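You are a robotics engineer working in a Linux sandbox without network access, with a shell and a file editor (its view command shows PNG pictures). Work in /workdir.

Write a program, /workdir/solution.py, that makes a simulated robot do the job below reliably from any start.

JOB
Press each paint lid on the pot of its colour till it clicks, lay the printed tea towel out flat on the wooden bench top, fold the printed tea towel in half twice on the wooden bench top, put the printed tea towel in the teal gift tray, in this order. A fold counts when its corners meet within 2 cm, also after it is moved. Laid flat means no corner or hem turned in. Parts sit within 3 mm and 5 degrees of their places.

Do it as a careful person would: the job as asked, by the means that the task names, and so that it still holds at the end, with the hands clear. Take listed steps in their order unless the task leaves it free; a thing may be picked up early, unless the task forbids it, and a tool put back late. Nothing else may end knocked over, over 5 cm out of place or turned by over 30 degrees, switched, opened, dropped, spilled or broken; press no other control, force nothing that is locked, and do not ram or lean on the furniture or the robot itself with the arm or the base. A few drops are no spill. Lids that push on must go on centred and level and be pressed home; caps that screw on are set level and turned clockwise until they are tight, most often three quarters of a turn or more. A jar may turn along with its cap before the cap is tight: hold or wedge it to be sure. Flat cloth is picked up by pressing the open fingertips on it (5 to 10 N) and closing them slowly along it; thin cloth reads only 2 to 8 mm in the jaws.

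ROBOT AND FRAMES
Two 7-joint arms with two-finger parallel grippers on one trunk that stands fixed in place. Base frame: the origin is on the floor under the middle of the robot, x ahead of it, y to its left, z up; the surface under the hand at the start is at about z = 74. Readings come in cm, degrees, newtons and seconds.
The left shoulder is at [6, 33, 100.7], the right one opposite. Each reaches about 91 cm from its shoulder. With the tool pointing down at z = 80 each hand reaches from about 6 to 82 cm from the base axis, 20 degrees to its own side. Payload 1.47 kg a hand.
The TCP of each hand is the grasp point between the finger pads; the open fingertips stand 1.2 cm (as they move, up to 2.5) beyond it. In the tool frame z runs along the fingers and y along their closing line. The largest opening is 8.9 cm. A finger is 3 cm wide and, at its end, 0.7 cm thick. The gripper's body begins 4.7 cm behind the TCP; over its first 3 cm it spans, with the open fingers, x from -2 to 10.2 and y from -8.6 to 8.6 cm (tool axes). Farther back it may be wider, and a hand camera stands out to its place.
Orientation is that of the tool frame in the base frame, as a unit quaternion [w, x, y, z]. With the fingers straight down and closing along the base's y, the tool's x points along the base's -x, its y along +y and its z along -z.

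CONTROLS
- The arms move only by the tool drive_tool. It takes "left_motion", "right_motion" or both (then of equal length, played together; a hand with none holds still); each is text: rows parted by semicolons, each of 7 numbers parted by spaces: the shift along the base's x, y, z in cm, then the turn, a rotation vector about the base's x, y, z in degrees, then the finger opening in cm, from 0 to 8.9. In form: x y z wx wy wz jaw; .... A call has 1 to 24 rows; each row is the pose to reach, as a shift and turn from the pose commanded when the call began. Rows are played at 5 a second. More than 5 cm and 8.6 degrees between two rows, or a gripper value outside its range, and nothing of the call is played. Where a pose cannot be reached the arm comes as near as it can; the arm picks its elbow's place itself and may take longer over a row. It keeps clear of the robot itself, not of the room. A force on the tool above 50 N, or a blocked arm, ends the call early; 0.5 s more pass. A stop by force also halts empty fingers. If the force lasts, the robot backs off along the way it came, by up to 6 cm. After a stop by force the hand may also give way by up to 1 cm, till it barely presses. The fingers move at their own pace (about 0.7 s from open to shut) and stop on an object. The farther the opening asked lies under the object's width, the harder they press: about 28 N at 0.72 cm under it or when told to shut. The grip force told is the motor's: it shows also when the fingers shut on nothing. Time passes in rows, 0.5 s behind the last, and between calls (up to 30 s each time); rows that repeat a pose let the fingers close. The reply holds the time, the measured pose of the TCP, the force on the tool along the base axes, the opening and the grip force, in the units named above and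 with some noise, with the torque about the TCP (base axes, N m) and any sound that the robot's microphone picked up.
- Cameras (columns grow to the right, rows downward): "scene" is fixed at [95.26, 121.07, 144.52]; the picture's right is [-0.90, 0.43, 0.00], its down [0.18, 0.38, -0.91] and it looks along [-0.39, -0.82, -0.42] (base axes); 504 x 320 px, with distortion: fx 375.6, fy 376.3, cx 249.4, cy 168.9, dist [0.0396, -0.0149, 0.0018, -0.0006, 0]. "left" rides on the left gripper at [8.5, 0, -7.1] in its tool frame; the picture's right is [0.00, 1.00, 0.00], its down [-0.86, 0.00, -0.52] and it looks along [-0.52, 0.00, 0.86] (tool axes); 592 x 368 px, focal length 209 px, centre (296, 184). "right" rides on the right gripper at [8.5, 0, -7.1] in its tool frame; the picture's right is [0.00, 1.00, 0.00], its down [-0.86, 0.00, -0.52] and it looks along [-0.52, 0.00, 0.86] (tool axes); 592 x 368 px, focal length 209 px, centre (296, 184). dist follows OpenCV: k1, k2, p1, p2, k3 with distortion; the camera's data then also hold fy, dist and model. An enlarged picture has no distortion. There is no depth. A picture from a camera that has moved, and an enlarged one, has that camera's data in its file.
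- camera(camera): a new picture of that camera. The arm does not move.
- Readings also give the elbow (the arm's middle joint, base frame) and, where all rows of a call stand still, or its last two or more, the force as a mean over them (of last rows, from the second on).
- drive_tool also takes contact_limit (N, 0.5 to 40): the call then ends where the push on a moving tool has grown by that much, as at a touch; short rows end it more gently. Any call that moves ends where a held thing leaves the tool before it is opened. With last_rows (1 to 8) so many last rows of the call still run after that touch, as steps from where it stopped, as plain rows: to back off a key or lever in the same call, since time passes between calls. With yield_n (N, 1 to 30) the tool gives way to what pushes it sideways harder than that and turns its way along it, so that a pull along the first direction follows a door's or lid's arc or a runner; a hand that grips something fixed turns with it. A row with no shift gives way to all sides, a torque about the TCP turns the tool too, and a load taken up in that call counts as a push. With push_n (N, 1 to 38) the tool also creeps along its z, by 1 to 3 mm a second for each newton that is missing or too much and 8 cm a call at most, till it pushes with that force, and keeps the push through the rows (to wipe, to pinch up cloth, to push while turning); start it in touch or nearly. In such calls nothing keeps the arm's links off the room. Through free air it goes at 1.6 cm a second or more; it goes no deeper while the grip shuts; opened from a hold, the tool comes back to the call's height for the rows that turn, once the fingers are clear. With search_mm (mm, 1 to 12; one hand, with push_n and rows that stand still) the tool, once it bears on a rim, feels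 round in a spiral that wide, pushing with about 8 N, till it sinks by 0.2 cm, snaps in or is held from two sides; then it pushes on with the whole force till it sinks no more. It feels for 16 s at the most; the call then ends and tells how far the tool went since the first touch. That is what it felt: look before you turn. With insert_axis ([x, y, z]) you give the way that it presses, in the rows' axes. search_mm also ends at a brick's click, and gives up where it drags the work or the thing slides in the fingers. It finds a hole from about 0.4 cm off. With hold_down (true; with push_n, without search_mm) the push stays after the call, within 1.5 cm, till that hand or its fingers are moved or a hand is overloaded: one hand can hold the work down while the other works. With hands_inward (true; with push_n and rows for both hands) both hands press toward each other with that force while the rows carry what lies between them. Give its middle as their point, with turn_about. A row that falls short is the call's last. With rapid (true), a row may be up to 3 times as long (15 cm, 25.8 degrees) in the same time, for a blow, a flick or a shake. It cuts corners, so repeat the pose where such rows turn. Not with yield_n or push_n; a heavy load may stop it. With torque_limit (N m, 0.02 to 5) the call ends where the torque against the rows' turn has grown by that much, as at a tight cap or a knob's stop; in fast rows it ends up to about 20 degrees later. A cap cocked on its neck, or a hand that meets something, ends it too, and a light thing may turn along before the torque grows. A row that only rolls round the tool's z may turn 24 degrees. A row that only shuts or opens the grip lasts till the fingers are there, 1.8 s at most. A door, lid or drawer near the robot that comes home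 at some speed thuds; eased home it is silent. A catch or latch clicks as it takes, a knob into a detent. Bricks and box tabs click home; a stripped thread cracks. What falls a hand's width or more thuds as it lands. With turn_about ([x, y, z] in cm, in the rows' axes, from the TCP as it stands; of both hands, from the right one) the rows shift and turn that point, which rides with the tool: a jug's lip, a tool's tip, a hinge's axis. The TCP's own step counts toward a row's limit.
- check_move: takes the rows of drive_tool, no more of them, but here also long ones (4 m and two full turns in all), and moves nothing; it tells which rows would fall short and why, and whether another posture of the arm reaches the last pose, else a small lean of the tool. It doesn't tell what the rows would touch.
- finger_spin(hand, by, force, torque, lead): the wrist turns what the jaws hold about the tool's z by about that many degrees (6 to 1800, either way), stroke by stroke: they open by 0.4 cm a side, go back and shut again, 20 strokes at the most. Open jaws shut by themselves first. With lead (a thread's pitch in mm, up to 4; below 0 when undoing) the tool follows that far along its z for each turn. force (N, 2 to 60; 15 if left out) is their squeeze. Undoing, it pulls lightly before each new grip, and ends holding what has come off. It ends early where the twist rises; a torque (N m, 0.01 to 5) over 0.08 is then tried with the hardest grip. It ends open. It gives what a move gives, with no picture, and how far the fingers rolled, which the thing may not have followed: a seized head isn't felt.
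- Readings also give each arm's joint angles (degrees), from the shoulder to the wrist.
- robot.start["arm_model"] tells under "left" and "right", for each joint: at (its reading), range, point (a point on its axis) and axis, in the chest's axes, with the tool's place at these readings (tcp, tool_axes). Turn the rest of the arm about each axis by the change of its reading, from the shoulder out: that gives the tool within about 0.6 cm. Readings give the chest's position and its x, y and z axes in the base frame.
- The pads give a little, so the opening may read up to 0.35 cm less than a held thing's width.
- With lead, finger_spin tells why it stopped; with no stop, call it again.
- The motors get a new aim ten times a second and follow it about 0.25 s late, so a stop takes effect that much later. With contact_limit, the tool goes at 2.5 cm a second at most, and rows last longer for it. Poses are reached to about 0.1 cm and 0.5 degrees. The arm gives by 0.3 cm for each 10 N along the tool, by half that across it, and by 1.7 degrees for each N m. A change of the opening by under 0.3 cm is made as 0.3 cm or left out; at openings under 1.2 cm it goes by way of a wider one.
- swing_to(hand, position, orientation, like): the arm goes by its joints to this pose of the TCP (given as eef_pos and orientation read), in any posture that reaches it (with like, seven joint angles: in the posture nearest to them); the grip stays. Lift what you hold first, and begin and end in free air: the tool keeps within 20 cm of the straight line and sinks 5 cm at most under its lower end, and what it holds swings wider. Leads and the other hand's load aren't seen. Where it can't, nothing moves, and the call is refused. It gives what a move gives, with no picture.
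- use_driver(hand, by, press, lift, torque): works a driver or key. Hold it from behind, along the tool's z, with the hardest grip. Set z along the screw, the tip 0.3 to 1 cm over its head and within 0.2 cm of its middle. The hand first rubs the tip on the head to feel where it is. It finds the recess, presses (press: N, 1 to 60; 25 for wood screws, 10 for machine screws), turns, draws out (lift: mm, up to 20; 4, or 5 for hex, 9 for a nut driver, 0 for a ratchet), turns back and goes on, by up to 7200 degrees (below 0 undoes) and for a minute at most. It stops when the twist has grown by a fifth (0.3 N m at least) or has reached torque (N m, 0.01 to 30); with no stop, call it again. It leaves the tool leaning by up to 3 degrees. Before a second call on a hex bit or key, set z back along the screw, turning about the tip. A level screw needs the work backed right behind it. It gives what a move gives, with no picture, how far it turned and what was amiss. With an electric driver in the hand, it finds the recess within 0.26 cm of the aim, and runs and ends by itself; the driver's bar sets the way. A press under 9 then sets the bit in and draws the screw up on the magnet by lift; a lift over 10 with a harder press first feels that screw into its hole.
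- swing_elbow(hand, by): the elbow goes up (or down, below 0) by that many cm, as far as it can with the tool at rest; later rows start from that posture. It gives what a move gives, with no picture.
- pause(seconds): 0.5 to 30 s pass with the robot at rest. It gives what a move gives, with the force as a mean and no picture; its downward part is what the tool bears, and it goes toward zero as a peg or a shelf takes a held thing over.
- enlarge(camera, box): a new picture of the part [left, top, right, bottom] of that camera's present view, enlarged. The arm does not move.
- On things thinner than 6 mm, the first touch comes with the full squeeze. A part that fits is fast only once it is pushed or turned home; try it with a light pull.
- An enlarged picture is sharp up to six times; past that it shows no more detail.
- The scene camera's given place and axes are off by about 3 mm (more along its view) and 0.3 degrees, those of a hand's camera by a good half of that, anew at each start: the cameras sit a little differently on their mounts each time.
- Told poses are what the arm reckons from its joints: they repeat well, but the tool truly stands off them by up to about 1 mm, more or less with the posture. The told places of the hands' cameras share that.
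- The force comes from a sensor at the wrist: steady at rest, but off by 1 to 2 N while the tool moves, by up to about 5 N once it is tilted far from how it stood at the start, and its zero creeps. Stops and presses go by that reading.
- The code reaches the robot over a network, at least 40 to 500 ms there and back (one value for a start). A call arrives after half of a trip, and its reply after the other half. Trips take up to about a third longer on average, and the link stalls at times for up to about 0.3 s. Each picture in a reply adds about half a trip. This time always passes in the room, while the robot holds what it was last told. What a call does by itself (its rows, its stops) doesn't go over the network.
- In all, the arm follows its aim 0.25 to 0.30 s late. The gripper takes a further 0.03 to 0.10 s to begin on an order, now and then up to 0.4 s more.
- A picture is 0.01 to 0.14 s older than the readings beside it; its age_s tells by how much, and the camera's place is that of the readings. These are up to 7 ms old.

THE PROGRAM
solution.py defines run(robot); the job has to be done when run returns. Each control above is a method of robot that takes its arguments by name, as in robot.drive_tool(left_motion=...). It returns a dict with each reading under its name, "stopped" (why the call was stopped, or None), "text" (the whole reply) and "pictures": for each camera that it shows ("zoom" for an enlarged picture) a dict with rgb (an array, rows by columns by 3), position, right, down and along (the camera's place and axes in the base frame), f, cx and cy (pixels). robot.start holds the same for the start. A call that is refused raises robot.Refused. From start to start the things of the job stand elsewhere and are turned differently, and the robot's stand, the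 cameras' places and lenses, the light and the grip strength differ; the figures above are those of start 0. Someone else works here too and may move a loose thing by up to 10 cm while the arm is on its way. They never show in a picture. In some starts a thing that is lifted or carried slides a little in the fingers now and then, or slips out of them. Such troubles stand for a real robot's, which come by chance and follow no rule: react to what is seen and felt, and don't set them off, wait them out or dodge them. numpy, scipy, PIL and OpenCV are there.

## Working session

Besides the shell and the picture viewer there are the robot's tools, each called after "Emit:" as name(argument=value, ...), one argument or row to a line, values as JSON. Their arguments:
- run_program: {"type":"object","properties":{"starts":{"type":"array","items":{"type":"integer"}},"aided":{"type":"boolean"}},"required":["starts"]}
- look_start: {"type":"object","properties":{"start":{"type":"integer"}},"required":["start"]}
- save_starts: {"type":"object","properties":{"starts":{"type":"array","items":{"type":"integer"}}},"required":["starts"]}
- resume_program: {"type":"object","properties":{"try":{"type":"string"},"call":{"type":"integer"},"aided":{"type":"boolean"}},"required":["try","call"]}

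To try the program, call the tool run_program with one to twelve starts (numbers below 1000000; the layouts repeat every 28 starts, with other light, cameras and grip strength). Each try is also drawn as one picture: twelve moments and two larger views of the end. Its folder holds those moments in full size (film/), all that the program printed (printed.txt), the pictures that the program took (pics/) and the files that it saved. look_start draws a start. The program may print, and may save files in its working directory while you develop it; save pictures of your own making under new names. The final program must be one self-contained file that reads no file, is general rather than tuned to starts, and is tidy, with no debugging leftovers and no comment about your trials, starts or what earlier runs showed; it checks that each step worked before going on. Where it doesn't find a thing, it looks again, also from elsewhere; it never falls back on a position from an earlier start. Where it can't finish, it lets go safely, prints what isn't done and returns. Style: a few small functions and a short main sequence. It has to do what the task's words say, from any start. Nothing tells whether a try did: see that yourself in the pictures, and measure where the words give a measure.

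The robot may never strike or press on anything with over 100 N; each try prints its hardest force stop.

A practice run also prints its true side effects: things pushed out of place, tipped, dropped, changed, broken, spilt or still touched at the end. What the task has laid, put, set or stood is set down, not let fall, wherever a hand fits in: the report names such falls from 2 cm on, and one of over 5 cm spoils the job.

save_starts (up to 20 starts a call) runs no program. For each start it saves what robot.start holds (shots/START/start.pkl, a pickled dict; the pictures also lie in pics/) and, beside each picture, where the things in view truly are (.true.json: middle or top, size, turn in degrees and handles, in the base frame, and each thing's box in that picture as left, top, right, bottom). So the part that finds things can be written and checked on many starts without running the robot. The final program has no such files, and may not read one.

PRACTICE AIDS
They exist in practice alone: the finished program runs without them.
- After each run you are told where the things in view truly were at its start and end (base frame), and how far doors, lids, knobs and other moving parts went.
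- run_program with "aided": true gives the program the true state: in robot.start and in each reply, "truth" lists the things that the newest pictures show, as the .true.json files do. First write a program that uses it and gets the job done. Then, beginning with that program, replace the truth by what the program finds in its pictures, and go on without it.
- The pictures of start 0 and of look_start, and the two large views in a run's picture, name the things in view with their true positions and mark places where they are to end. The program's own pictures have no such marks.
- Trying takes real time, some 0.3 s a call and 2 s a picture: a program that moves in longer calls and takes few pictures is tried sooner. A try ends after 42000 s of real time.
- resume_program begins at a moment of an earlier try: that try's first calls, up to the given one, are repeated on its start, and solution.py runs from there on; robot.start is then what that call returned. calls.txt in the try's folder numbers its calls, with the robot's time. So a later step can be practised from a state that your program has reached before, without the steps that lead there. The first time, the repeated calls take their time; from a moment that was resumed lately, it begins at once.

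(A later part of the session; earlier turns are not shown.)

```bash
cd /workdir; cat src/base.py src/dev.py src/devcloth.py src/e9.py tools/mk.sh
```

```text
import collections
import contextlib
import itertools

import cv2
import numpy as np
from scipy import ndimage as ndi
from scipy.spatial.transform import Rotation as Rot

HANDS = ("left", "right")
OTHER = {"left": "right", "right": "left"}
SIDE = {"left": 1.0, "right": -1.0}
SHOULDER = {"left": np.array([6.0, 33.0, 100.7]), "right": np.array([6.0, -33.0, 100.7])}
OPEN = 8.9
TOP = 74.0
TIP = 2.45
STRAIGHT = 23.0
DOWN = Rot.from_matrix(np.diag([-1.0, 1.0, -1.0]))


def vec(*a):
    return np.array(a, float)


def norm(v):
    return np.linalg.norm(v, axis=-1)


def unit(v):
    return v / max(norm(v), 1e-9)


def heading(v):
    return np.degrees(np.arctan2(v[1], v[0]))


def toward(angle):
    return vec(np.cos(np.radians(angle)), np.sin(np.radians(angle)))


def nearest_turn(angle, near, period=360):
    return near + (angle - near + period / 2) % period - period / 2


def tip_length(jaw):
    """How far the fingertips stand beyond the TCP at this opening."""
    return np.sqrt(5.5 ** 2 - (jaw / 2 - 0.9) ** 2) - 3.0


def pose(xy, z, yaw=180.0, lean=(0.0, 0.0)):
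    """Fingertip place, turn about the tool and the lean of the fingers (degrees toward base x and y)."""
    return vec(xy[0], xy[1], z, yaw, lean[0], lean[1])


def rotation(p):
    return Rot.from_rotvec([p[5], -p[4], 0], degrees=True) * Rot.from_euler("z", p[3], degrees=True) * DOWN


def pointing(p):
    tilt = np.radians(norm(p[4:]))
    return vec(*(unit(p[4:]) * np.sin(tilt)), -np.cos(tilt))


def advance(p, distance):
    return p + vec(*(distance * pointing(p)), 0, 0, 0)


def tcp(p):
    return advance(p, -TIP)[:3]


def stretch(hand, p):
    """Distance from shoulder to wrist; the straight arm spans 64.9 cm."""
    z = pointing(p)
    v = p[:3] - (24.7 + TIP) * z - SHOULDER[hand]
    return np.hypot(v @ z, norm(v - (v @ z) * z) - 7.6)


def reachable(hand, p, limit=62.5):
    """The pose, leaning toward or away from the shoulder as far as it takes to reach it."""
    p = p.copy()
    out = p[:2] - SHOULDER[hand][:2]
    p[4:] -= unit(out) * max(0, 19 - norm(out) - 0.5 * (p[2] - TOP)) / 0.3
    for _ in range(40):
        if stretch(hand, p) > limit:
            p[4:] += 2 * unit(out)
    return p


def motion(a, b):
    """Shift of the TCP and rotation vector that lead from one pose to another."""
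    return vec(*(tcp(b) - tcp(a)), *(rotation(b) * rotation(a).inv()).as_rotvec(degrees=True))


def subdivided(paths, step, turn):
    """The hands' paths in equally many short steps."""
    dense = {h: path[:1] for h, path in paths.items()}
    for legs in zip(*(zip(path, path[1:]) for path in paths.values())):
        n = int(max(max(norm(b[:3] - a[:3]) / step, norm(tcp(b) - tcp(a)) / 4.7, norm(b[3:] - a[3:]) / turn) for a, b in legs)) + 1
        while max(norm(motion(p, p + (b - a) / n)[3:]) for a, b in legs for p in (a, b - (b - a) / n)) > turn + 0.4:
            n += 1
        for h, (a, b) in zip(paths, legs):
            dense[h] += list(np.linspace(a, b, n + 1)[1:])
    return dense


class Setback(Exception):
    """A step did not work; the scene has to be looked at again."""


class Bot:
    def __init__(self, robot):
        self.robot = robot
        self.state = robot.start
        self.gains = {h: white_balance(robot.start["pictures"][h]) for h in HANDS}
        self.jaw = {h: min(OPEN, robot.start[h + "_width"]) if robot.start[h + "_finger_force"] < 3 else 0.0 for h in HANDS}

    def pose(self, h):
        w, x, y, z = self.state[h + "_orientation"]
        turn = Rot.from_quat([x, y, z, w])
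        z = turn.apply([0, 0, 1])
        lean = unit(z[:2]) * np.degrees(np.arccos(np.clip(-z[2], -1, 1)))
        ahead = (Rot.from_rotvec([lean[1], -lean[0], 0], degrees=True).inv() * turn).apply([-1, 0, 0])
        tip = vec(*self.state[h + "_eef_pos"]) + TIP * z
        wound = 180 + SIDE[h] * self.state[h + "_joint angles"][6] + heading(tip - SHOULDER[h])
        return pose(tip, tip[2], nearest_turn(heading(ahead), wound), lean)

    def force(self, h):
        return vec(*self.state[h + "_wrist_force"])

    def wrench(self, h):
        return vec(*self.force(h), *self.state[h + "_ft_torque"])

    def width(self, h):
        return self.state[h + "_width"]

    def heard(self, *sounds):
        return any(s in line for line in self.state["text"].splitlines() if line.startswith("heard") for s in sounds)

    def play(self, rows, **options):
        text = {h + "_motion": "; ".join(" ".join("%.3f" % v for v in r) for r in rs) for h, rs in rows.items()}
        self.state = self.robot.drive_tool(**text, **options)
        self.jaw.update({h: rs[-1][6] for h, rs in rows.items()})
        return self.state

    def follow(self, paths, jaw=None, step=4.5, turn=8.0, **options):
        """Moves the hands together through their lists of poses, and goes on where an elbow was only late in making way."""
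        ahead = subdivided({h: [self.pose(h), *path] for h, path in paths.items()}, step, turn)
        jaws = self.jaw | (jaw if isinstance(jaw, dict) else {} if jaw is None else dict.fromkeys(paths, jaw))
        delays = 0
        while len(next(iter(ahead.values()))) > 1:
            if self.play({h: [[*motion(ps[0], p), jaws[h]] for p in ps[1:25]] for h, ps in ahead.items()}, **options)["stopped"]:
                break
            if not self.misses({h: ps[:25][-1] for h, ps in ahead.items()}):
                ahead = {h: ps[24:] for h, ps in ahead.items()}
            elif "would meet" in self.state["text"] and delays < 3:
                for h in ahead if "robot's body" in self.state["text"] else ():
                    self.lift_elbow(h)
                done = np.argmin(sum(norm(np.array(ps[:-1][:24])[:, :3] - self.pose(h)[:3]) for h, ps in ahead.items()))
                ahead = subdivided({h: [self.pose(h), *ps[done + 1:]] for h, ps in ahead.items()}, step, turn)
                delays += 1
            else:
                break
        return self.state

    def misses(self, poses):
        return any(norm(self.pose(h)[:3] - p[:3]) > 2.5 for h, p in poses.items())

    def go(self, h, *poses, **kw):
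        return self.follow({h: poses}, **kw)

    def settle(self, h, goal):
        for _ in range(4):
            if norm(self.pose(h)[:2] - goal[:2]) > 0.04:
                self.go(h, goal)

    def shift(self, h, by, **kw):
        return self.go(h, self.pose(h) + vec(*by, 0, 0, 0), **kw)

    def fingers(self, hands, *jaws, **options):
        return self.play({h: [[0, 0, 0, 0, 0, 0, j] for j in jaws] for h in hands}, **options)

    def relax(self, h):
        """Brings the elbow up; in free air also back, if it has bent through the straight posture or wound round the shoulder."""
        joints = vec(*self.state[h + "_joint angles"])
        like = joints + max(0, STRAIGHT - joints[3]) * vec(0, -1.1, 0, 2, 0, -0.9, 0)
        turn = heading(self.pose(h)[:2] - SHOULDER[h][:2])
        wrist = SIDE[h] * (self.pose(h)[3] - 180 - turn)
        if abs(joints[2]) > 100 or abs(wrist - joints[6]) > 30:
            like[[0, 1, 2, 4, 6]] = -SIDE[h] * turn, like[1] * np.cos(np.radians(joints[2])), 0, 0, wrist
        with contextlib.suppress(self.robot.Refused):
            if any(like != joints) and self.pose(h)[2] > TOP + 7:
                log("RELAX", h, joints)
                self.state = self.robot.swing_to(hand=h, position=self.state[h + "_eef_pos"], orientation=self.state[h + "_orientation"], like=like.tolist())
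        self.lift_elbow(h)

    def lift_elbow(self, h):
        with contextlib.suppress(self.robot.Refused):
            self.state = self.robot.swing_elbow(hand=h, by=15)

    def look(self, cam, box=None):
        if box is None:
            pic = self.robot.camera(camera=cam)["pictures"][cam]
        else:
            pic = self.robot.enlarge(camera=cam, box=list(box))["pictures"]["zoom"]
        return pic | {"rgb": np.uint8(np.minimum(pic["rgb"] * self.gains.get(cam, 1.0), 255))}


import os as _os, time as _time, json as _json, traceback as _tb
try:
    START = int(_os.getcwd().split("start")[-1].split("_")[0])
except ValueError:
    START = -1
TRUTH = {}
CAP = [3900]


def log(*a):
    a = [np.round(x, 2).tolist() if isinstance(x, (np.ndarray, float, np.floating)) else x for x in a]
    if START < 0:
        print(*a)
        return
    with open("log.txt", "a") as f:
        print(*a, file=f)


class Spy:
    """Logs every call."""
    def __init__(self, robot):
        self._r = robot
        self.start = robot.start
        self.n = 0
        self.k = 0
        self.t0 = _time.time()
        TRUTH.update({t["name"]: t for t in robot.start.get("truth", [])})
        self.Refused = robot.Refused

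    def __getattr__(self, name):
        f = getattr(self._r, name)

        def call(**kw):
            if _time.time() - self.t0 > CAP[0]:
                raise TimeoutError("cap")
            try:
                rep = f(**kw)
            except Exception as e:
                log("EXC", name, kw, repr(e))
                raise
            self.n += 1
            TRUTH.update({t["name"]: t for t in rep.get("truth", [])})
            head = "#%d [%.0f]" % (self.n, _time.time() - self.t0)
            if name in ("camera", "enlarge"):
                tw = {t["name"]: t for t in rep.get("truth", [])}.get("printed tea towel", {})
                log(head, "PIC", self.k, *kw.values(), tw.get("own_corners", ""), tw.get("lies_open", ""), tw.get("top_z", ""))
                if "truth" in rep:
                    _json.dump(rep["truth"], open("truth%03d.json" % self.k, "w"))
                self.k += 1
            elif "time_s" in rep:
                b = Bot.__new__(Bot); b.state = rep
                hs = [h for h in HANDS if h + "_motion" in kw or kw.get("hand") == h]
                known = ("eef_pos", "orientation", "wrist_force", "ft_torque", "width", "finger_force", "joint angles", "elbow", "mean force", "joints allow")
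                extra = [l for l in rep["text"].split("\n") if not l.startswith(("chest", "time_s", "stopped")) and not any(k in l.split(":")[0] for k in known)]
                log(head, "t=%.1f" % rep["time_s"], "" if name == "drive_tool" else name,
                    *["%s n=%d %s F%s w%.2f j7=%d |" % (h[0], kw.get(h + "_motion", "").count(";") + 1, np.round(b.pose(h), 2).tolist(), b.force(h).tolist(), b.width(h), rep[h + "_joint angles"][6]) for h in hs],
                    {k: v for k, v in kw.items() if "motion" not in k} or "", (rep["stopped"] or "")[:160], extra or "")
            return rep
        return call


V = {"beyond1": (-0.7, 0.5), "beyond2": 0.1, "along2": 0.4, "aside1": 0.3, "sweep": 4}


def TW():
    t = TRUTH.get("printed tea towel", {})
    if "own_corners" not in t:
        return ""
    c = np.array(t["own_corners"])
    return "TW " + " ".join("(%.1f %.1f %.1f)" % (p[0], p[1], p[2] - 74) for p in c) + " xy %.1f xyz %.1f open %s top %.1f" % (
        norm((c[:, None] - c)[..., :2]).max(), norm(c[:, None] - c).max(), t.get("lies_open"), t["top_z"] - 74)


def DIST(p):
    return norm(np.array(TRUTH.get("printed tea towel", {}).get("own_corners", [[0, 0, 0]])) - p[:3]).round(1)


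def zoom(bot, hands, tag):
    for h in hands:
        bot.look(h, (166, 130, 426, 292))
    log("Z_" + tag, *[bot.width(h) for h in hands])


def GOOD_ENOUGH(turn):
    return turn >= 3 and TRUTH.get("printed tea towel", {}).get("lies_open", 0) >= 0.93


def LATE(bot):
    if _time.time() - getattr(bot.robot, "t0", 1e18) > CAP[0] - 900:
        raise TimeoutError("late")


V.update(iron1="always", iron2=True)


def IRON_WHICH():
    c = np.array(TRUTH.get("printed tea towel", {}).get("own_corners", np.zeros((4, 3))))[:, :2]
    c = c[np.argsort(-c[:, 1])]
    bad = [h for h, e in zip(HANDS, (norm(c[0] - c[1]), norm(c[2] - c[3]))) if e > 2.2]
    return {"always": HANDS, "right": [h for h in HANDS if h in bad or h == "right"], "bad": bad}[V["iron1"]]

STARTS = [449, 452, 455, 461, 468, 472, 473, 475, 477, 480, 483, 489]

def main(robot):
    bot = Bot(Spy(robot))
    k = STARTS.index(START) if START in STARTS else 0
    bench = Bench(bot)
    log("BENCH", bench.edge, bench.lane, TRUTH["wooden bench top"]["top"][0] - 40)
    for attempt in range(5):
        V.update(iron1=("always", "right", "bad")[(k + attempt) % 3], iron2=(k + attempt) % 2 == 0)
        log("CHECK attempt", attempt, V["iron1"], V["iron2"])
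        try:
            pack_towel(bot, bench)
        except Setback as trouble:
            log("SETBACK", trouble, [f.name for f in _tb.extract_tb(trouble.__traceback__)][2:])
            let_go(bot, bench)


def run(robot):
    try:
        main(robot)
    except Exception:
        log(_tb.format_exc())
#!/bin/sh
cd /workdir/src && cat base.py geom.py dev.py lidsee.py lids.py clothsee.py devcloth.py cloth.py $1.py > ../solution.py
```

```bash
cd /workdir; cat src/lidsee.py src/lids.py; cat tools/f3.py tools/pl.py tools/c1.py tools/common.py
```

```text
LID_RADIUS, LID_HEIGHT = 1.97, 1.2
RIM_INNER, RIM_OUTER, POT_TOP = 1.45, 1.71, TOP + 4.2
HUES = {"red": -1, "orange": 22, "yellow": 45, "green": 130, "blue": 224}
COLOURS = (*HUES, "black")
PAINT_AREA = (15, -100), (90, 15)


def hue_and_saturation(rgb):
    hsv = cv2.cvtColor(np.float32(rgb).reshape(-1, 1, 3) / 255, cv2.COLOR_RGB2HSV).reshape(np.shape(rgb))
    return hsv[..., 0], hsv[..., 1]


def colour_at(plan, i):
    """Names a round patch by its least glaring part."""
    rgb = plan.rgb[norm(plan.xy - plan.xy[i]) < 1.1]
    hue, saturation = hue_and_saturation(rgb[rgb.min(1) <= np.percentile(rgb.min(1), 35)].mean(0))
    name = min(HUES, key=lambda n: abs(nearest_turn(hue - HUES[n], 0)))
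    return name if saturation > (0.16 if name == "green" else 0.27) else "black"


def spot_pots(pic):
    """Open pots by colour: white rings, darker inside and outside."""
    plan = Plan(pic, POT_TOP, *PAINT_AREA, 0.15)
    white = np.log(cv2.GaussianBlur(plan.rgb.min(2), (0, 0), 0.7) + 20)
    inside, rim, outside = (plan.around(white, r) for r in (1.1, 1.6, 2.3))
    score = np.sort(np.sqrt(np.clip(rim - inside, 0, 0.5) * np.clip(rim - outside, 0, 0.5)), 0)[:10].mean(0)
    return {colour_at(plan, i): plan.xy[i] for i in plan.peaks(score, 0.23, 2)}


def spot_lids(pic):
    """Lids by colour: plain discs that stand out from wood."""
    plan = Plan(pic, TOP + LID_HEIGHT, *PAINT_AREA, 0.25)
    rgb = cv2.GaussianBlur(plan.rgb, (0, 0), 0.8)
    colour = lab(rgb) * np.float32([0.6, 1, 1])
    inside = plan.around(colour, 1.45)
    contrast = np.sort(norm(inside - plan.around(colour, 3.0)), 0)[1:5].mean(0)
    hue, saturation = hue_and_saturation(rgb)
    on_wood = plan.around(np.float32((hue < 50) & (saturation > 0.15)), 3.5).mean(0) > 0.35
    score = contrast / (norm(inside - colour).mean(0) + 4) * on_wood * ndi.binary_erosion(plan.seen, iterations=8)
    return {colour_at(plan, i): vec(*plan.xy[i], TOP + LID_HEIGHT) for i in plan.peaks(score, 1.8, 2)}


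def round_edge(pic, image, discs, radius, near, far, step):
    """Outward steps of the image along each disc's outline, which lies at height near on the camera's side and far on the other.

    A disc is x, y, z and the lean of its axis as in a pose."""
    axes = Rot.from_rotvec(np.c_[discs[:, 4], -discs[:, 3], 0 * discs[:, 3]], degrees=True).as_matrix()
    out = np.einsum("nij,jk->nki", axes[..., :2], toward(np.arange(0, 360, 7.5)))
    facing = np.einsum("nki,ni->nk", out, pic["position"] - discs[:, :3]) > radius
    middle = discs[:, None, :3] + np.where(facing, near, far)[..., None] * axes[:, None, :, 2]
    px = project(pic, middle + radius * out)
    way = px - project(pic, middle)
    way *= step / norm(way)[..., None]
    return sample(image, px + way) - sample(image, px - way)


def fit_disc(pic, image, rate, guess, spread):
    """Coarse to fine, from several tilts; returns the disc and how well its outline shows."""
    spread, scale = vec(*spread), pic["f"] / norm(guess[:3] - pic["position"])
    pitch = vec(0, 0, 0, *unit(pic["along"][:2])) * spread
    fits = []
    for disc in np.unique([guess - 1.5 * pitch, guess, guess + 1.5 * pitch], axis=0):
        for blur, shift, lean in ((0.2, 1, 0.2), (0.07, 0.35, 0.6), (0.035, 0.15, 0.3)):
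            soft, step = cv2.GaussianBlur(image, (0, 0), blur * scale), 1.2 * blur * scale
            disc = maximise(lambda d: rate(soft, d, step) - 0.002 * norm((d - guess) / (spread + 1e-6)) ** 2, disc, spread * [shift, shift, shift, lean, lean], 9, 160)
        fits.append((disc, rate(soft, disc[None], step)[0]))
    return max(fits, key=lambda fit: fit[1])


def fit_lid(pic, colour, guess, spread):
    def rate(image, discs, step):
        outline, face = (round_edge(pic, image, discs, LID_RADIUS, near, 0.56, step) for near in (-0.6, 0.56))
        return (np.arcsinh(-outline[..., 0] / 0.08) + 0.1 * np.arcsinh(abs(face[..., 1]) / 0.03)).mean(1) / 3
    image = np.dstack([tint(pic["rgb"], colour), np.log(np.float32(pic["rgb"]).mean(2) + 10)])
    return fit_disc(pic, image, rate, guess, spread)


def tint(rgb, colour):
    """How strongly each pixel shows this colour, whatever the shading."""
    rgb = np.float32(rgb) + 10
    if colour == "black":
        return -0.7 * np.log(rgb[..., 0]) - abs(rgb[..., 0] - rgb[..., 2]) / 150
    return rgb @ np.float32(np.cos(np.radians(HUES[colour] - vec(0, 120, 240)))) / rgb.mean(-1)


def fit_rim(pic, xy):
    def rate(image, discs, step):
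        inner, outer = (np.tanh(round_edge(pic, image, discs, r, 0, 0, step) / 50).mean(1) for r in (RIM_INNER, RIM_OUTER))
        return 0.25 * inner - 0.75 * outer
    return fit_disc(pic, np.float32(pic["rgb"].min(2)), rate, vec(*xy, POT_TOP, 0, 0), (0.6, 0.6, 0.2, 0, 0))


LID_HAND = "right"
PAINT_VIEWS = [pose((38, -46), 114, 340), pose((60, -46), 110, 180), pose((45, -68), 108, 250), pose((45, -25), 108, 250), pose((50, -55), 100, 100)]
CLOSE_UP = (176, 115, 416, 264)


class PaintSet:
    """Where the pots and the loose lids were last seen."""

    def __init__(self, bot):
        self.bot, self.pots, self.lids, self.shut = bot, {}, {}, set()
        self.views = itertools.cycle(PAINT_VIEWS)

    def survey(self, colours):
        for view in itertools.islice(self.views, len(PAINT_VIEWS)):
            self.bot.shift(LID_HAND, (0, 0, max(0, 88 - self.bot.pose(LID_HAND)[2])))
            self.bot.go(LID_HAND, reachable(LID_HAND, view))
            pic = self.bot.look(LID_HAND)
            open_pots = spot_pots(pic)
            self.pots.update(open_pots)
            for colour, lid in spot_lids(pic).items():
                raised = locate(pic, project(pic, lid), POT_TOP)
                if all(norm(raised[:2] - pot) > 2.5 for pot in self.pots.values()):
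                    self.lids[colour] = lid
                elif colour not in open_pots:
                    self.lids.setdefault(colour, raised)
            if all(c in self.pots and c in self.lids for c in colours):
                return True
        return False

    def yaw(self):
        """The hand's turn that closes the fingers along the rows of pots."""
        xy = np.array(list(self.pots.values()))
        gaps = [heading(a - b) for a, b in itertools.combinations(xy, 2) if norm(a - b) < 6.3]
        return np.median([nearest_turn(g, 180, 90) for g in gaps or [0]])


def upright(xy, z, yaw):
    return reachable(LID_HAND, pose(xy, z, yaw), 64.7)


def holds_lid(bot):
    return 3.7 < bot.width(LID_HAND) < 4.35


def finger_room(pic, lid):
    """The turn at which the fingers come down on the plainest ground."""
    plan = Plan(pic, lid[2] - LID_HEIGHT / 2, lid[:2] - 5, lid[:2] + 5, 0.2)
    offset, colour = plan.xy - lid[:2], lab(plan.rgb)
    ground = np.median(colour[abs(norm(offset) - 3.3) < 0.4], 0)

    def clutter(yaw):
        under = (abs(offset @ toward(yaw)) < 1.8) & (abs(abs(offset @ toward(yaw + 90)) - 3.5) < 0.65)
        return max(np.percentile(norm(colour[under] - ground), 95), 9) + abs(yaw - 180) / 30
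    return min(range(90, 271, 10), key=clutter)


def fetch_lid(bot, colour, near, yaw):
    bot.go(LID_HAND, upright(near, near[2] + 7.5, yaw), jaw=5.4)
    pic = bot.look(LID_HAND, CLOSE_UP)
    lid, quality = fit_lid(pic, colour, vec(*near, 0, 0), (0.7, 0.7, 0.5, 13, 13))
    log("LIDFIT", colour, lid, quality, TRUTH.get(colour + " paint lid"))
    if quality < 0.42:
        raise Setback("the lid is not where it was")
    yaw = finger_room(pic, lid) if norm(lid[3:]) < 9 else nearest_turn(heading(lid[3:]), 180, 180)
    bot.go(LID_HAND, upright(lid, lid[2] + 5, yaw))
    bot.go(LID_HAND, upright(lid, lid[2] - 0.9, yaw), step=0.45, contact_limit=3.5)
    depth = lid[2] - bot.pose(LID_HAND)[2]
    if depth > -0.1:
        bot.shift(LID_HAND, (0, 0, np.clip(depth - 0.35, 0.05, 0.5)))
        bot.fingers([LID_HAND], 0)
    if not holds_lid(bot):
        bot.fingers([LID_HAND], 5.4)
        raise Setback("the fingers did not get the lid")
    bot.go(LID_HAND, upright(lid, max(POT_TOP, lid[2]) + 2.5, yaw), step=3)


def seating_pose(bot, colour, paints):
    """Sees lid and pot in one picture; returns the pose that has the lid on the pot's neck."""
    for last in (False, True):
        bot.go(LID_HAND, upright(paints.pots[colour], POT_TOP + 7, paints.yaw()))
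        if not holds_lid(bot):
            raise Setback("the lid slipped out")
        pic, hand = bot.look(LID_HAND, CLOSE_UP), bot.pose(LID_HAND)
        rim, quality = fit_rim(pic, paints.pots[colour])
        paint = colour_at(Plan(pic, rim[2], rim[:2] - 1.2, rim[:2] + 1.2, 0.1), (12, 12))
        log("RIMFIT", colour, rim, quality, paint)
        if quality > 0.45 and paint in (colour, "black"):
            break
        if last or not paints.survey([colour]):
            raise Setback("the pot is not to be seen")
    paints.pots[colour] = rim[:2]
    lid, quality = fit_lid(pic, colour, vec(*advance(hand, -0.3)[:3], 0, 0), (0.3, 0.3, 0.3, 10, 10))
    log("INHAND", colour, lid - hand[[0, 1, 2, 4, 5]], quality, TRUTH.get(colour + " paint lid"))
    if quality < 0.35 or norm(lid[3:]) > 9:
        raise Setback("the lid sits askew in the fingers")
    goal = hand[:3] + rim[:3] - lid[:3]
    return upright(goal, goal[2] - 0.1, hand[3])


def set_lid(bot, goal):
    above = goal + vec(0, 0, 1.0, 0, 0, 0)
    bot.go(LID_HAND, goal + vec(0, 0, 2.5, 0, 0, 0), goal + vec(0, 0, 1.3, 0, 0, 0), above, step=2.5)
    bot.settle(LID_HAND, above)
    bot.go(LID_HAND, goal, step=0.1, contact_limit=3)
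    log("SET", bot.pose(LID_HAND) - goal)
    if bot.pose(LID_HAND)[2] > goal[2] + 0.35:
        bot.fingers([LID_HAND], 0, 0, push_n=6, search_mm=2.5)
    bot.fingers([LID_HAND], 4.7)
    bot.shift(LID_HAND, (0, 0, 2.5), step=1.3)


def press_lid(bot):
    """Presses with the shut fingertips, harder step by step and without side force, till the lid clicks."""
    bot.fingers([LID_HAND], 0)
    bot.go(LID_HAND, upright(bot.pose(LID_HAND), POT_TOP + 2.2, bot.pose(LID_HAND)[3]))
    zero = bot.force(LID_HAND)
    bot.shift(LID_HAND, (0, 0, -2), step=0.25, contact_limit=4)
    clicked = bot.heard("snap", "click")
    while not clicked and bot.force(LID_HAND)[2] < 40 and bot.pose(LID_HAND)[2] > POT_TOP:
        bot.shift(LID_HAND, (*(bot.force(LID_HAND) - zero)[:2] / 40, -0.3))
        clicked = bot.heard("snap", "click")
    bot.shift(LID_HAND, (0, 0, 4), step=2)
    return clicked


def lay_aside(bot, paints):
    """Sets the held lid down on bare bench, where it lies level."""
    spot = np.mean(list(paints.pots.values()), 0) + (-3, 17)
    while any(norm(spot - lid[:2]) < 8 for lid in paints.lids.values()):
        spot[1] += 2
    bot.go(LID_HAND, upright(spot, POT_TOP + 5, 180))
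    bot.go(LID_HAND, upright(spot, TOP, 180), step=0.45, contact_limit=5)
    bot.fingers([LID_HAND], 4.5, 5.4)


def shut_pot(bot, paints, colour, yaw):
    if not (colour in paints.pots and colour in paints.lids or paints.survey([colour])):
        raise Setback("lid or pot not found")
    fetch_lid(bot, colour, paints.lids[colour], yaw)
    set_lid(bot, seating_pose(bot, colour, paints))
    paints.lids[colour] = vec(*paints.pots[colour], POT_TOP)
    if press_lid(bot):
        paints.shut.add(colour)


def shut_pots(bot):
    """Returns the colours whose pots are still open."""
    paints = PaintSet(bot)
    paints.survey(COLOURS)
    for colour in sorted(COLOURS, key=lambda c: paints.pots.get(c, [99])[0]):
        for yaw in (180, 180, 260, 100, 220, 140):
            try:
                shut_pot(bot, paints, colour, yaw)
            except Setback as trouble:
                log("SETBACK", colour, trouble)
                paints.lids.pop(colour, None)
                if holds_lid(bot):
                    lay_aside(bot, paints)
            if colour in paints.shut:
                break
    return set(COLOURS) - paints.shut
# f3.py RUN [starts] : corners by layer (L1..L4) in the towel's frame (toward hems, toward open selvedge), per stage
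import sys,re,glob,numpy as np
def tw(l): return np.array([list(map(float,t.split())) for t in re.findall(r'\(([-\d. ]+)\)',l.split('TW')[1].split('xy')[0])])
def f(v): return '('+' '.join('%4.1f'%x for x in v)+')'
run=sys.argv[1]; KEYS=tuple(sys.argv[3].split(',')) if len(sys.argv)>3 else ('LOOSE','SWEPT','HUNG','CORNERS 1')
for d in sorted(glob.glob(f'/workdir/runs/{run}_start*'),key=lambda d:int(d.split('start')[1])):
    if len(sys.argv)>2 and sys.argv[2]!='-' and d.split('start')[1] not in sys.argv[2].split(','): continue
    L=open(d+'/log.txt').read().split('\n')
    var=[l for l in L if l.startswith('VARIANT')]
    print('==',d.split('start')[1],[l for l in L if l.startswith('TAG')][:1],re.findall(r'\[(\d+)\]',[l for l in L if l.startswith('#')][-1])[0],'s')
    o=None; tray=False; pend=[]
    for i,l in enumerate(L):
        if l.startswith('VIEW_flat'):
            o=None; tray=False; pend=[]
            if l.split()[2]=='True':
                c=tw(l); m=c.mean(0); o=[int(np.argmax((c-m)[:,:2]@v)) for v in ((1,-1),(-1,-1),(-1,1),(1,1))]
                pend=['flat%s z'%l.split()[1]+f(c[o,2])]
        if o is None: continue
        if l.startswith('HELD'): pend.append('%s%s/%s'%(l.split()[1][0],*l.split()[2:4]))
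        if l.startswith(('SETBACK','Traceback','CHECK')): print('   ',*pend,l[:150]); pend=[]
        if l.startswith('HUNG'): tray=True
        if l.startswith(KEYS) and 'TW (' in l:
            c=tw(l)[o]; D=np.linalg.norm((c[:,None]-c)[...,:2],axis=-1)
            if D[0,3]>25 and D[1,2]>25:
                print('   ',*pend,'F1 R'+f((c[0]-c[1])[:2]*(1,-1))+' L'+f((c[3]-c[2])[:2])+' z'+f(c[:,2])); pend=[]
            else:
                r=c-np.r_[c[:,:2].mean(0),0.4*tray]; r=r[:,[1,0,2]] if tray else r*(1,-1,1)
                if l.startswith('HUNG'): r[:,2]-=r[:,2].min()
                print('    %-6s'%l.split()[0],' '.join(f(p) for p in r),'xy %.1f 3d %.1f'%(D.max(),np.linalg.norm(c[:,None]-c,axis=-1).max()),*pend); pend=[]
# pl.py RUN start:KEY[:off[:nth]],... cols half cell : plan views centred on the towel's true middle, with true corners (L1..L4 unlabelled)
import sys; sys.path.insert(0,'/workdir/tools')
from mv import *
run,keys,cols,half,cell=sys.argv[1:6]; half=float(half); cell=float(cell)
ims=[];lab=[]
for k in keys.split(','):
    a=k.split(':'); f=picbefore(f'/workdir/runs/{run}_start{a[0]}',a[1],*map(int,a[2:]))
    if not f: continue
    pic=loadpic(f); T=truth_of(f)['printed tea towel']; c=np.array(T['own_corners']); t=np.array((T.get('centre') or T.get('middle'))[:2])
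    P=G['Plan'](pic,74.6,t-half,t+half,cell); im=np.uint8(P.rgb[:,:,::-1]).copy()
    for p in c: cv2.circle(im,tuple(int(v) for v in ((p[:2]-P.low)/P.cell)[::-1]),3,(255,0,255),1)
    ims.append(im[::-1,::-1].copy()); lab.append(k)
mont(ims,int(cols),'/workdir/tmp/a.png',lab,1.0)
# c1.py RUN.. : fold-1 corners, normalised (hem up, selvedge right), sorted by error
import sys; sys.path.insert(0,'/workdir/tools')
from mv import *
def nums(l): return [float(x) for x in re.findall(r'-?\d+\.?\d*',l.split('TW')[0])]
def samples(runs):
  for run in runs:
    for d in sorted(glob.glob(f'/workdir/runs/{run}_start*')):
        ps=[p for p in sorted(glob.glob(d+'/pics/*.png')) if not os.path.basename(p).startswith('000')]
        for l in open(d+'/log.txt'):
            m=re.search(r'PIC (\d+)',l)
            if m: k=int(m.group(1))
            if l.startswith('CORNERS 0'):
                ends=np.array(nums(l)[1:5]).reshape(2,2)
                for i in (0,1):
                    f=ps[k-1+i]; c=np.array(truth_of(f)['printed tea towel']['own_corners']); c=c[np.argsort(np.linalg.norm(c[:,:2]-ends[i],axis=1))[:2]]
                    yield np.linalg.norm((c[0]-c[1])[:2]),d[-3:]+'LR'[i],f,ends,i,c
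if __name__=='__main__':
    ims=[];lab=[]
    for e,name,f,ends,i,c in sorted(samples(sys.argv[1:]),key=lambda s:-s[0]):
        P=G['Plan'](loadpic(f),74.5,ends[i]-(11,9.5 if i==0 else 3),ends[i]+(3,3 if i==0 else 9.5),0.075); im=np.uint8(P.rgb[:,:,::-1]).copy()
        for p in c: cv2.circle(im,tuple(int(v) for v in ((p[:2]-P.low)/P.cell)[::-1]),3,(255,0,255),1)
        im=im[::-1] if i==0 else im[::-1,::-1]
        ims.append(im[:186,:166].copy()); lab.append('%s %.1f'%(name,e))
    mont(ims,10,'/workdir/tmp/a.png',lab,1.0)
import sys,json,glob,os,pickle,cv2,numpy as np
sys.path.insert(0,'/workdir/tools')
from mont import mont
import re
GAINS={}
def loadpic(f,raw=False):
    p=json.load(open(f[:-4]+'.json'))
    for k in ('position','right','down','along'): p[k]=np.array(p[k],float)
    p['rgb']=cv2.imread(f)[:,:,::-1].copy(); p['file']=f
    if not raw and '/runs/' in f and not f.endswith('scene.png'):
        d=os.path.dirname(os.path.dirname(f)); cam=f[:-4].split('_')[-1]
        if cam=='zoom':
            ps=[q for q in sorted(glob.glob(d+'/pics/*.png')) if not os.path.basename(q).startswith('000')]
            cam=re.search(r'PIC %d (\w+)'%ps.index(f),open(d+'/log.txt').read()).group(1)
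        if cam!='scene':
            if (d,cam) not in GAINS: GAINS[d,cam]=src('base','geom')['white_balance'](loadpic(d+'/pics/000_%s.png'%cam,True))
            p['rgb']=np.uint8(np.minimum(p['rgb']*GAINS[d,cam],255))
    return p
def runpics(r):
    return [loadpic(f) for f in sorted(glob.glob(f'/workdir/runs/{r}/pics/*.png')) if not os.path.basename(f).startswith('000')]
def start(s): return pickle.load(open(f'/workdir/shots/{s}/start.pkl','rb'))
def truth(s): return {t['name']:t for t in json.load(open(f'/workdir/shots/{s%28}/pics/000_scene.true.json'))['things']}
def src(*names):
    g={}
    exec(''.join(open(f'/workdir/src/{n}.py').read() for n in names),g)
    return g
```

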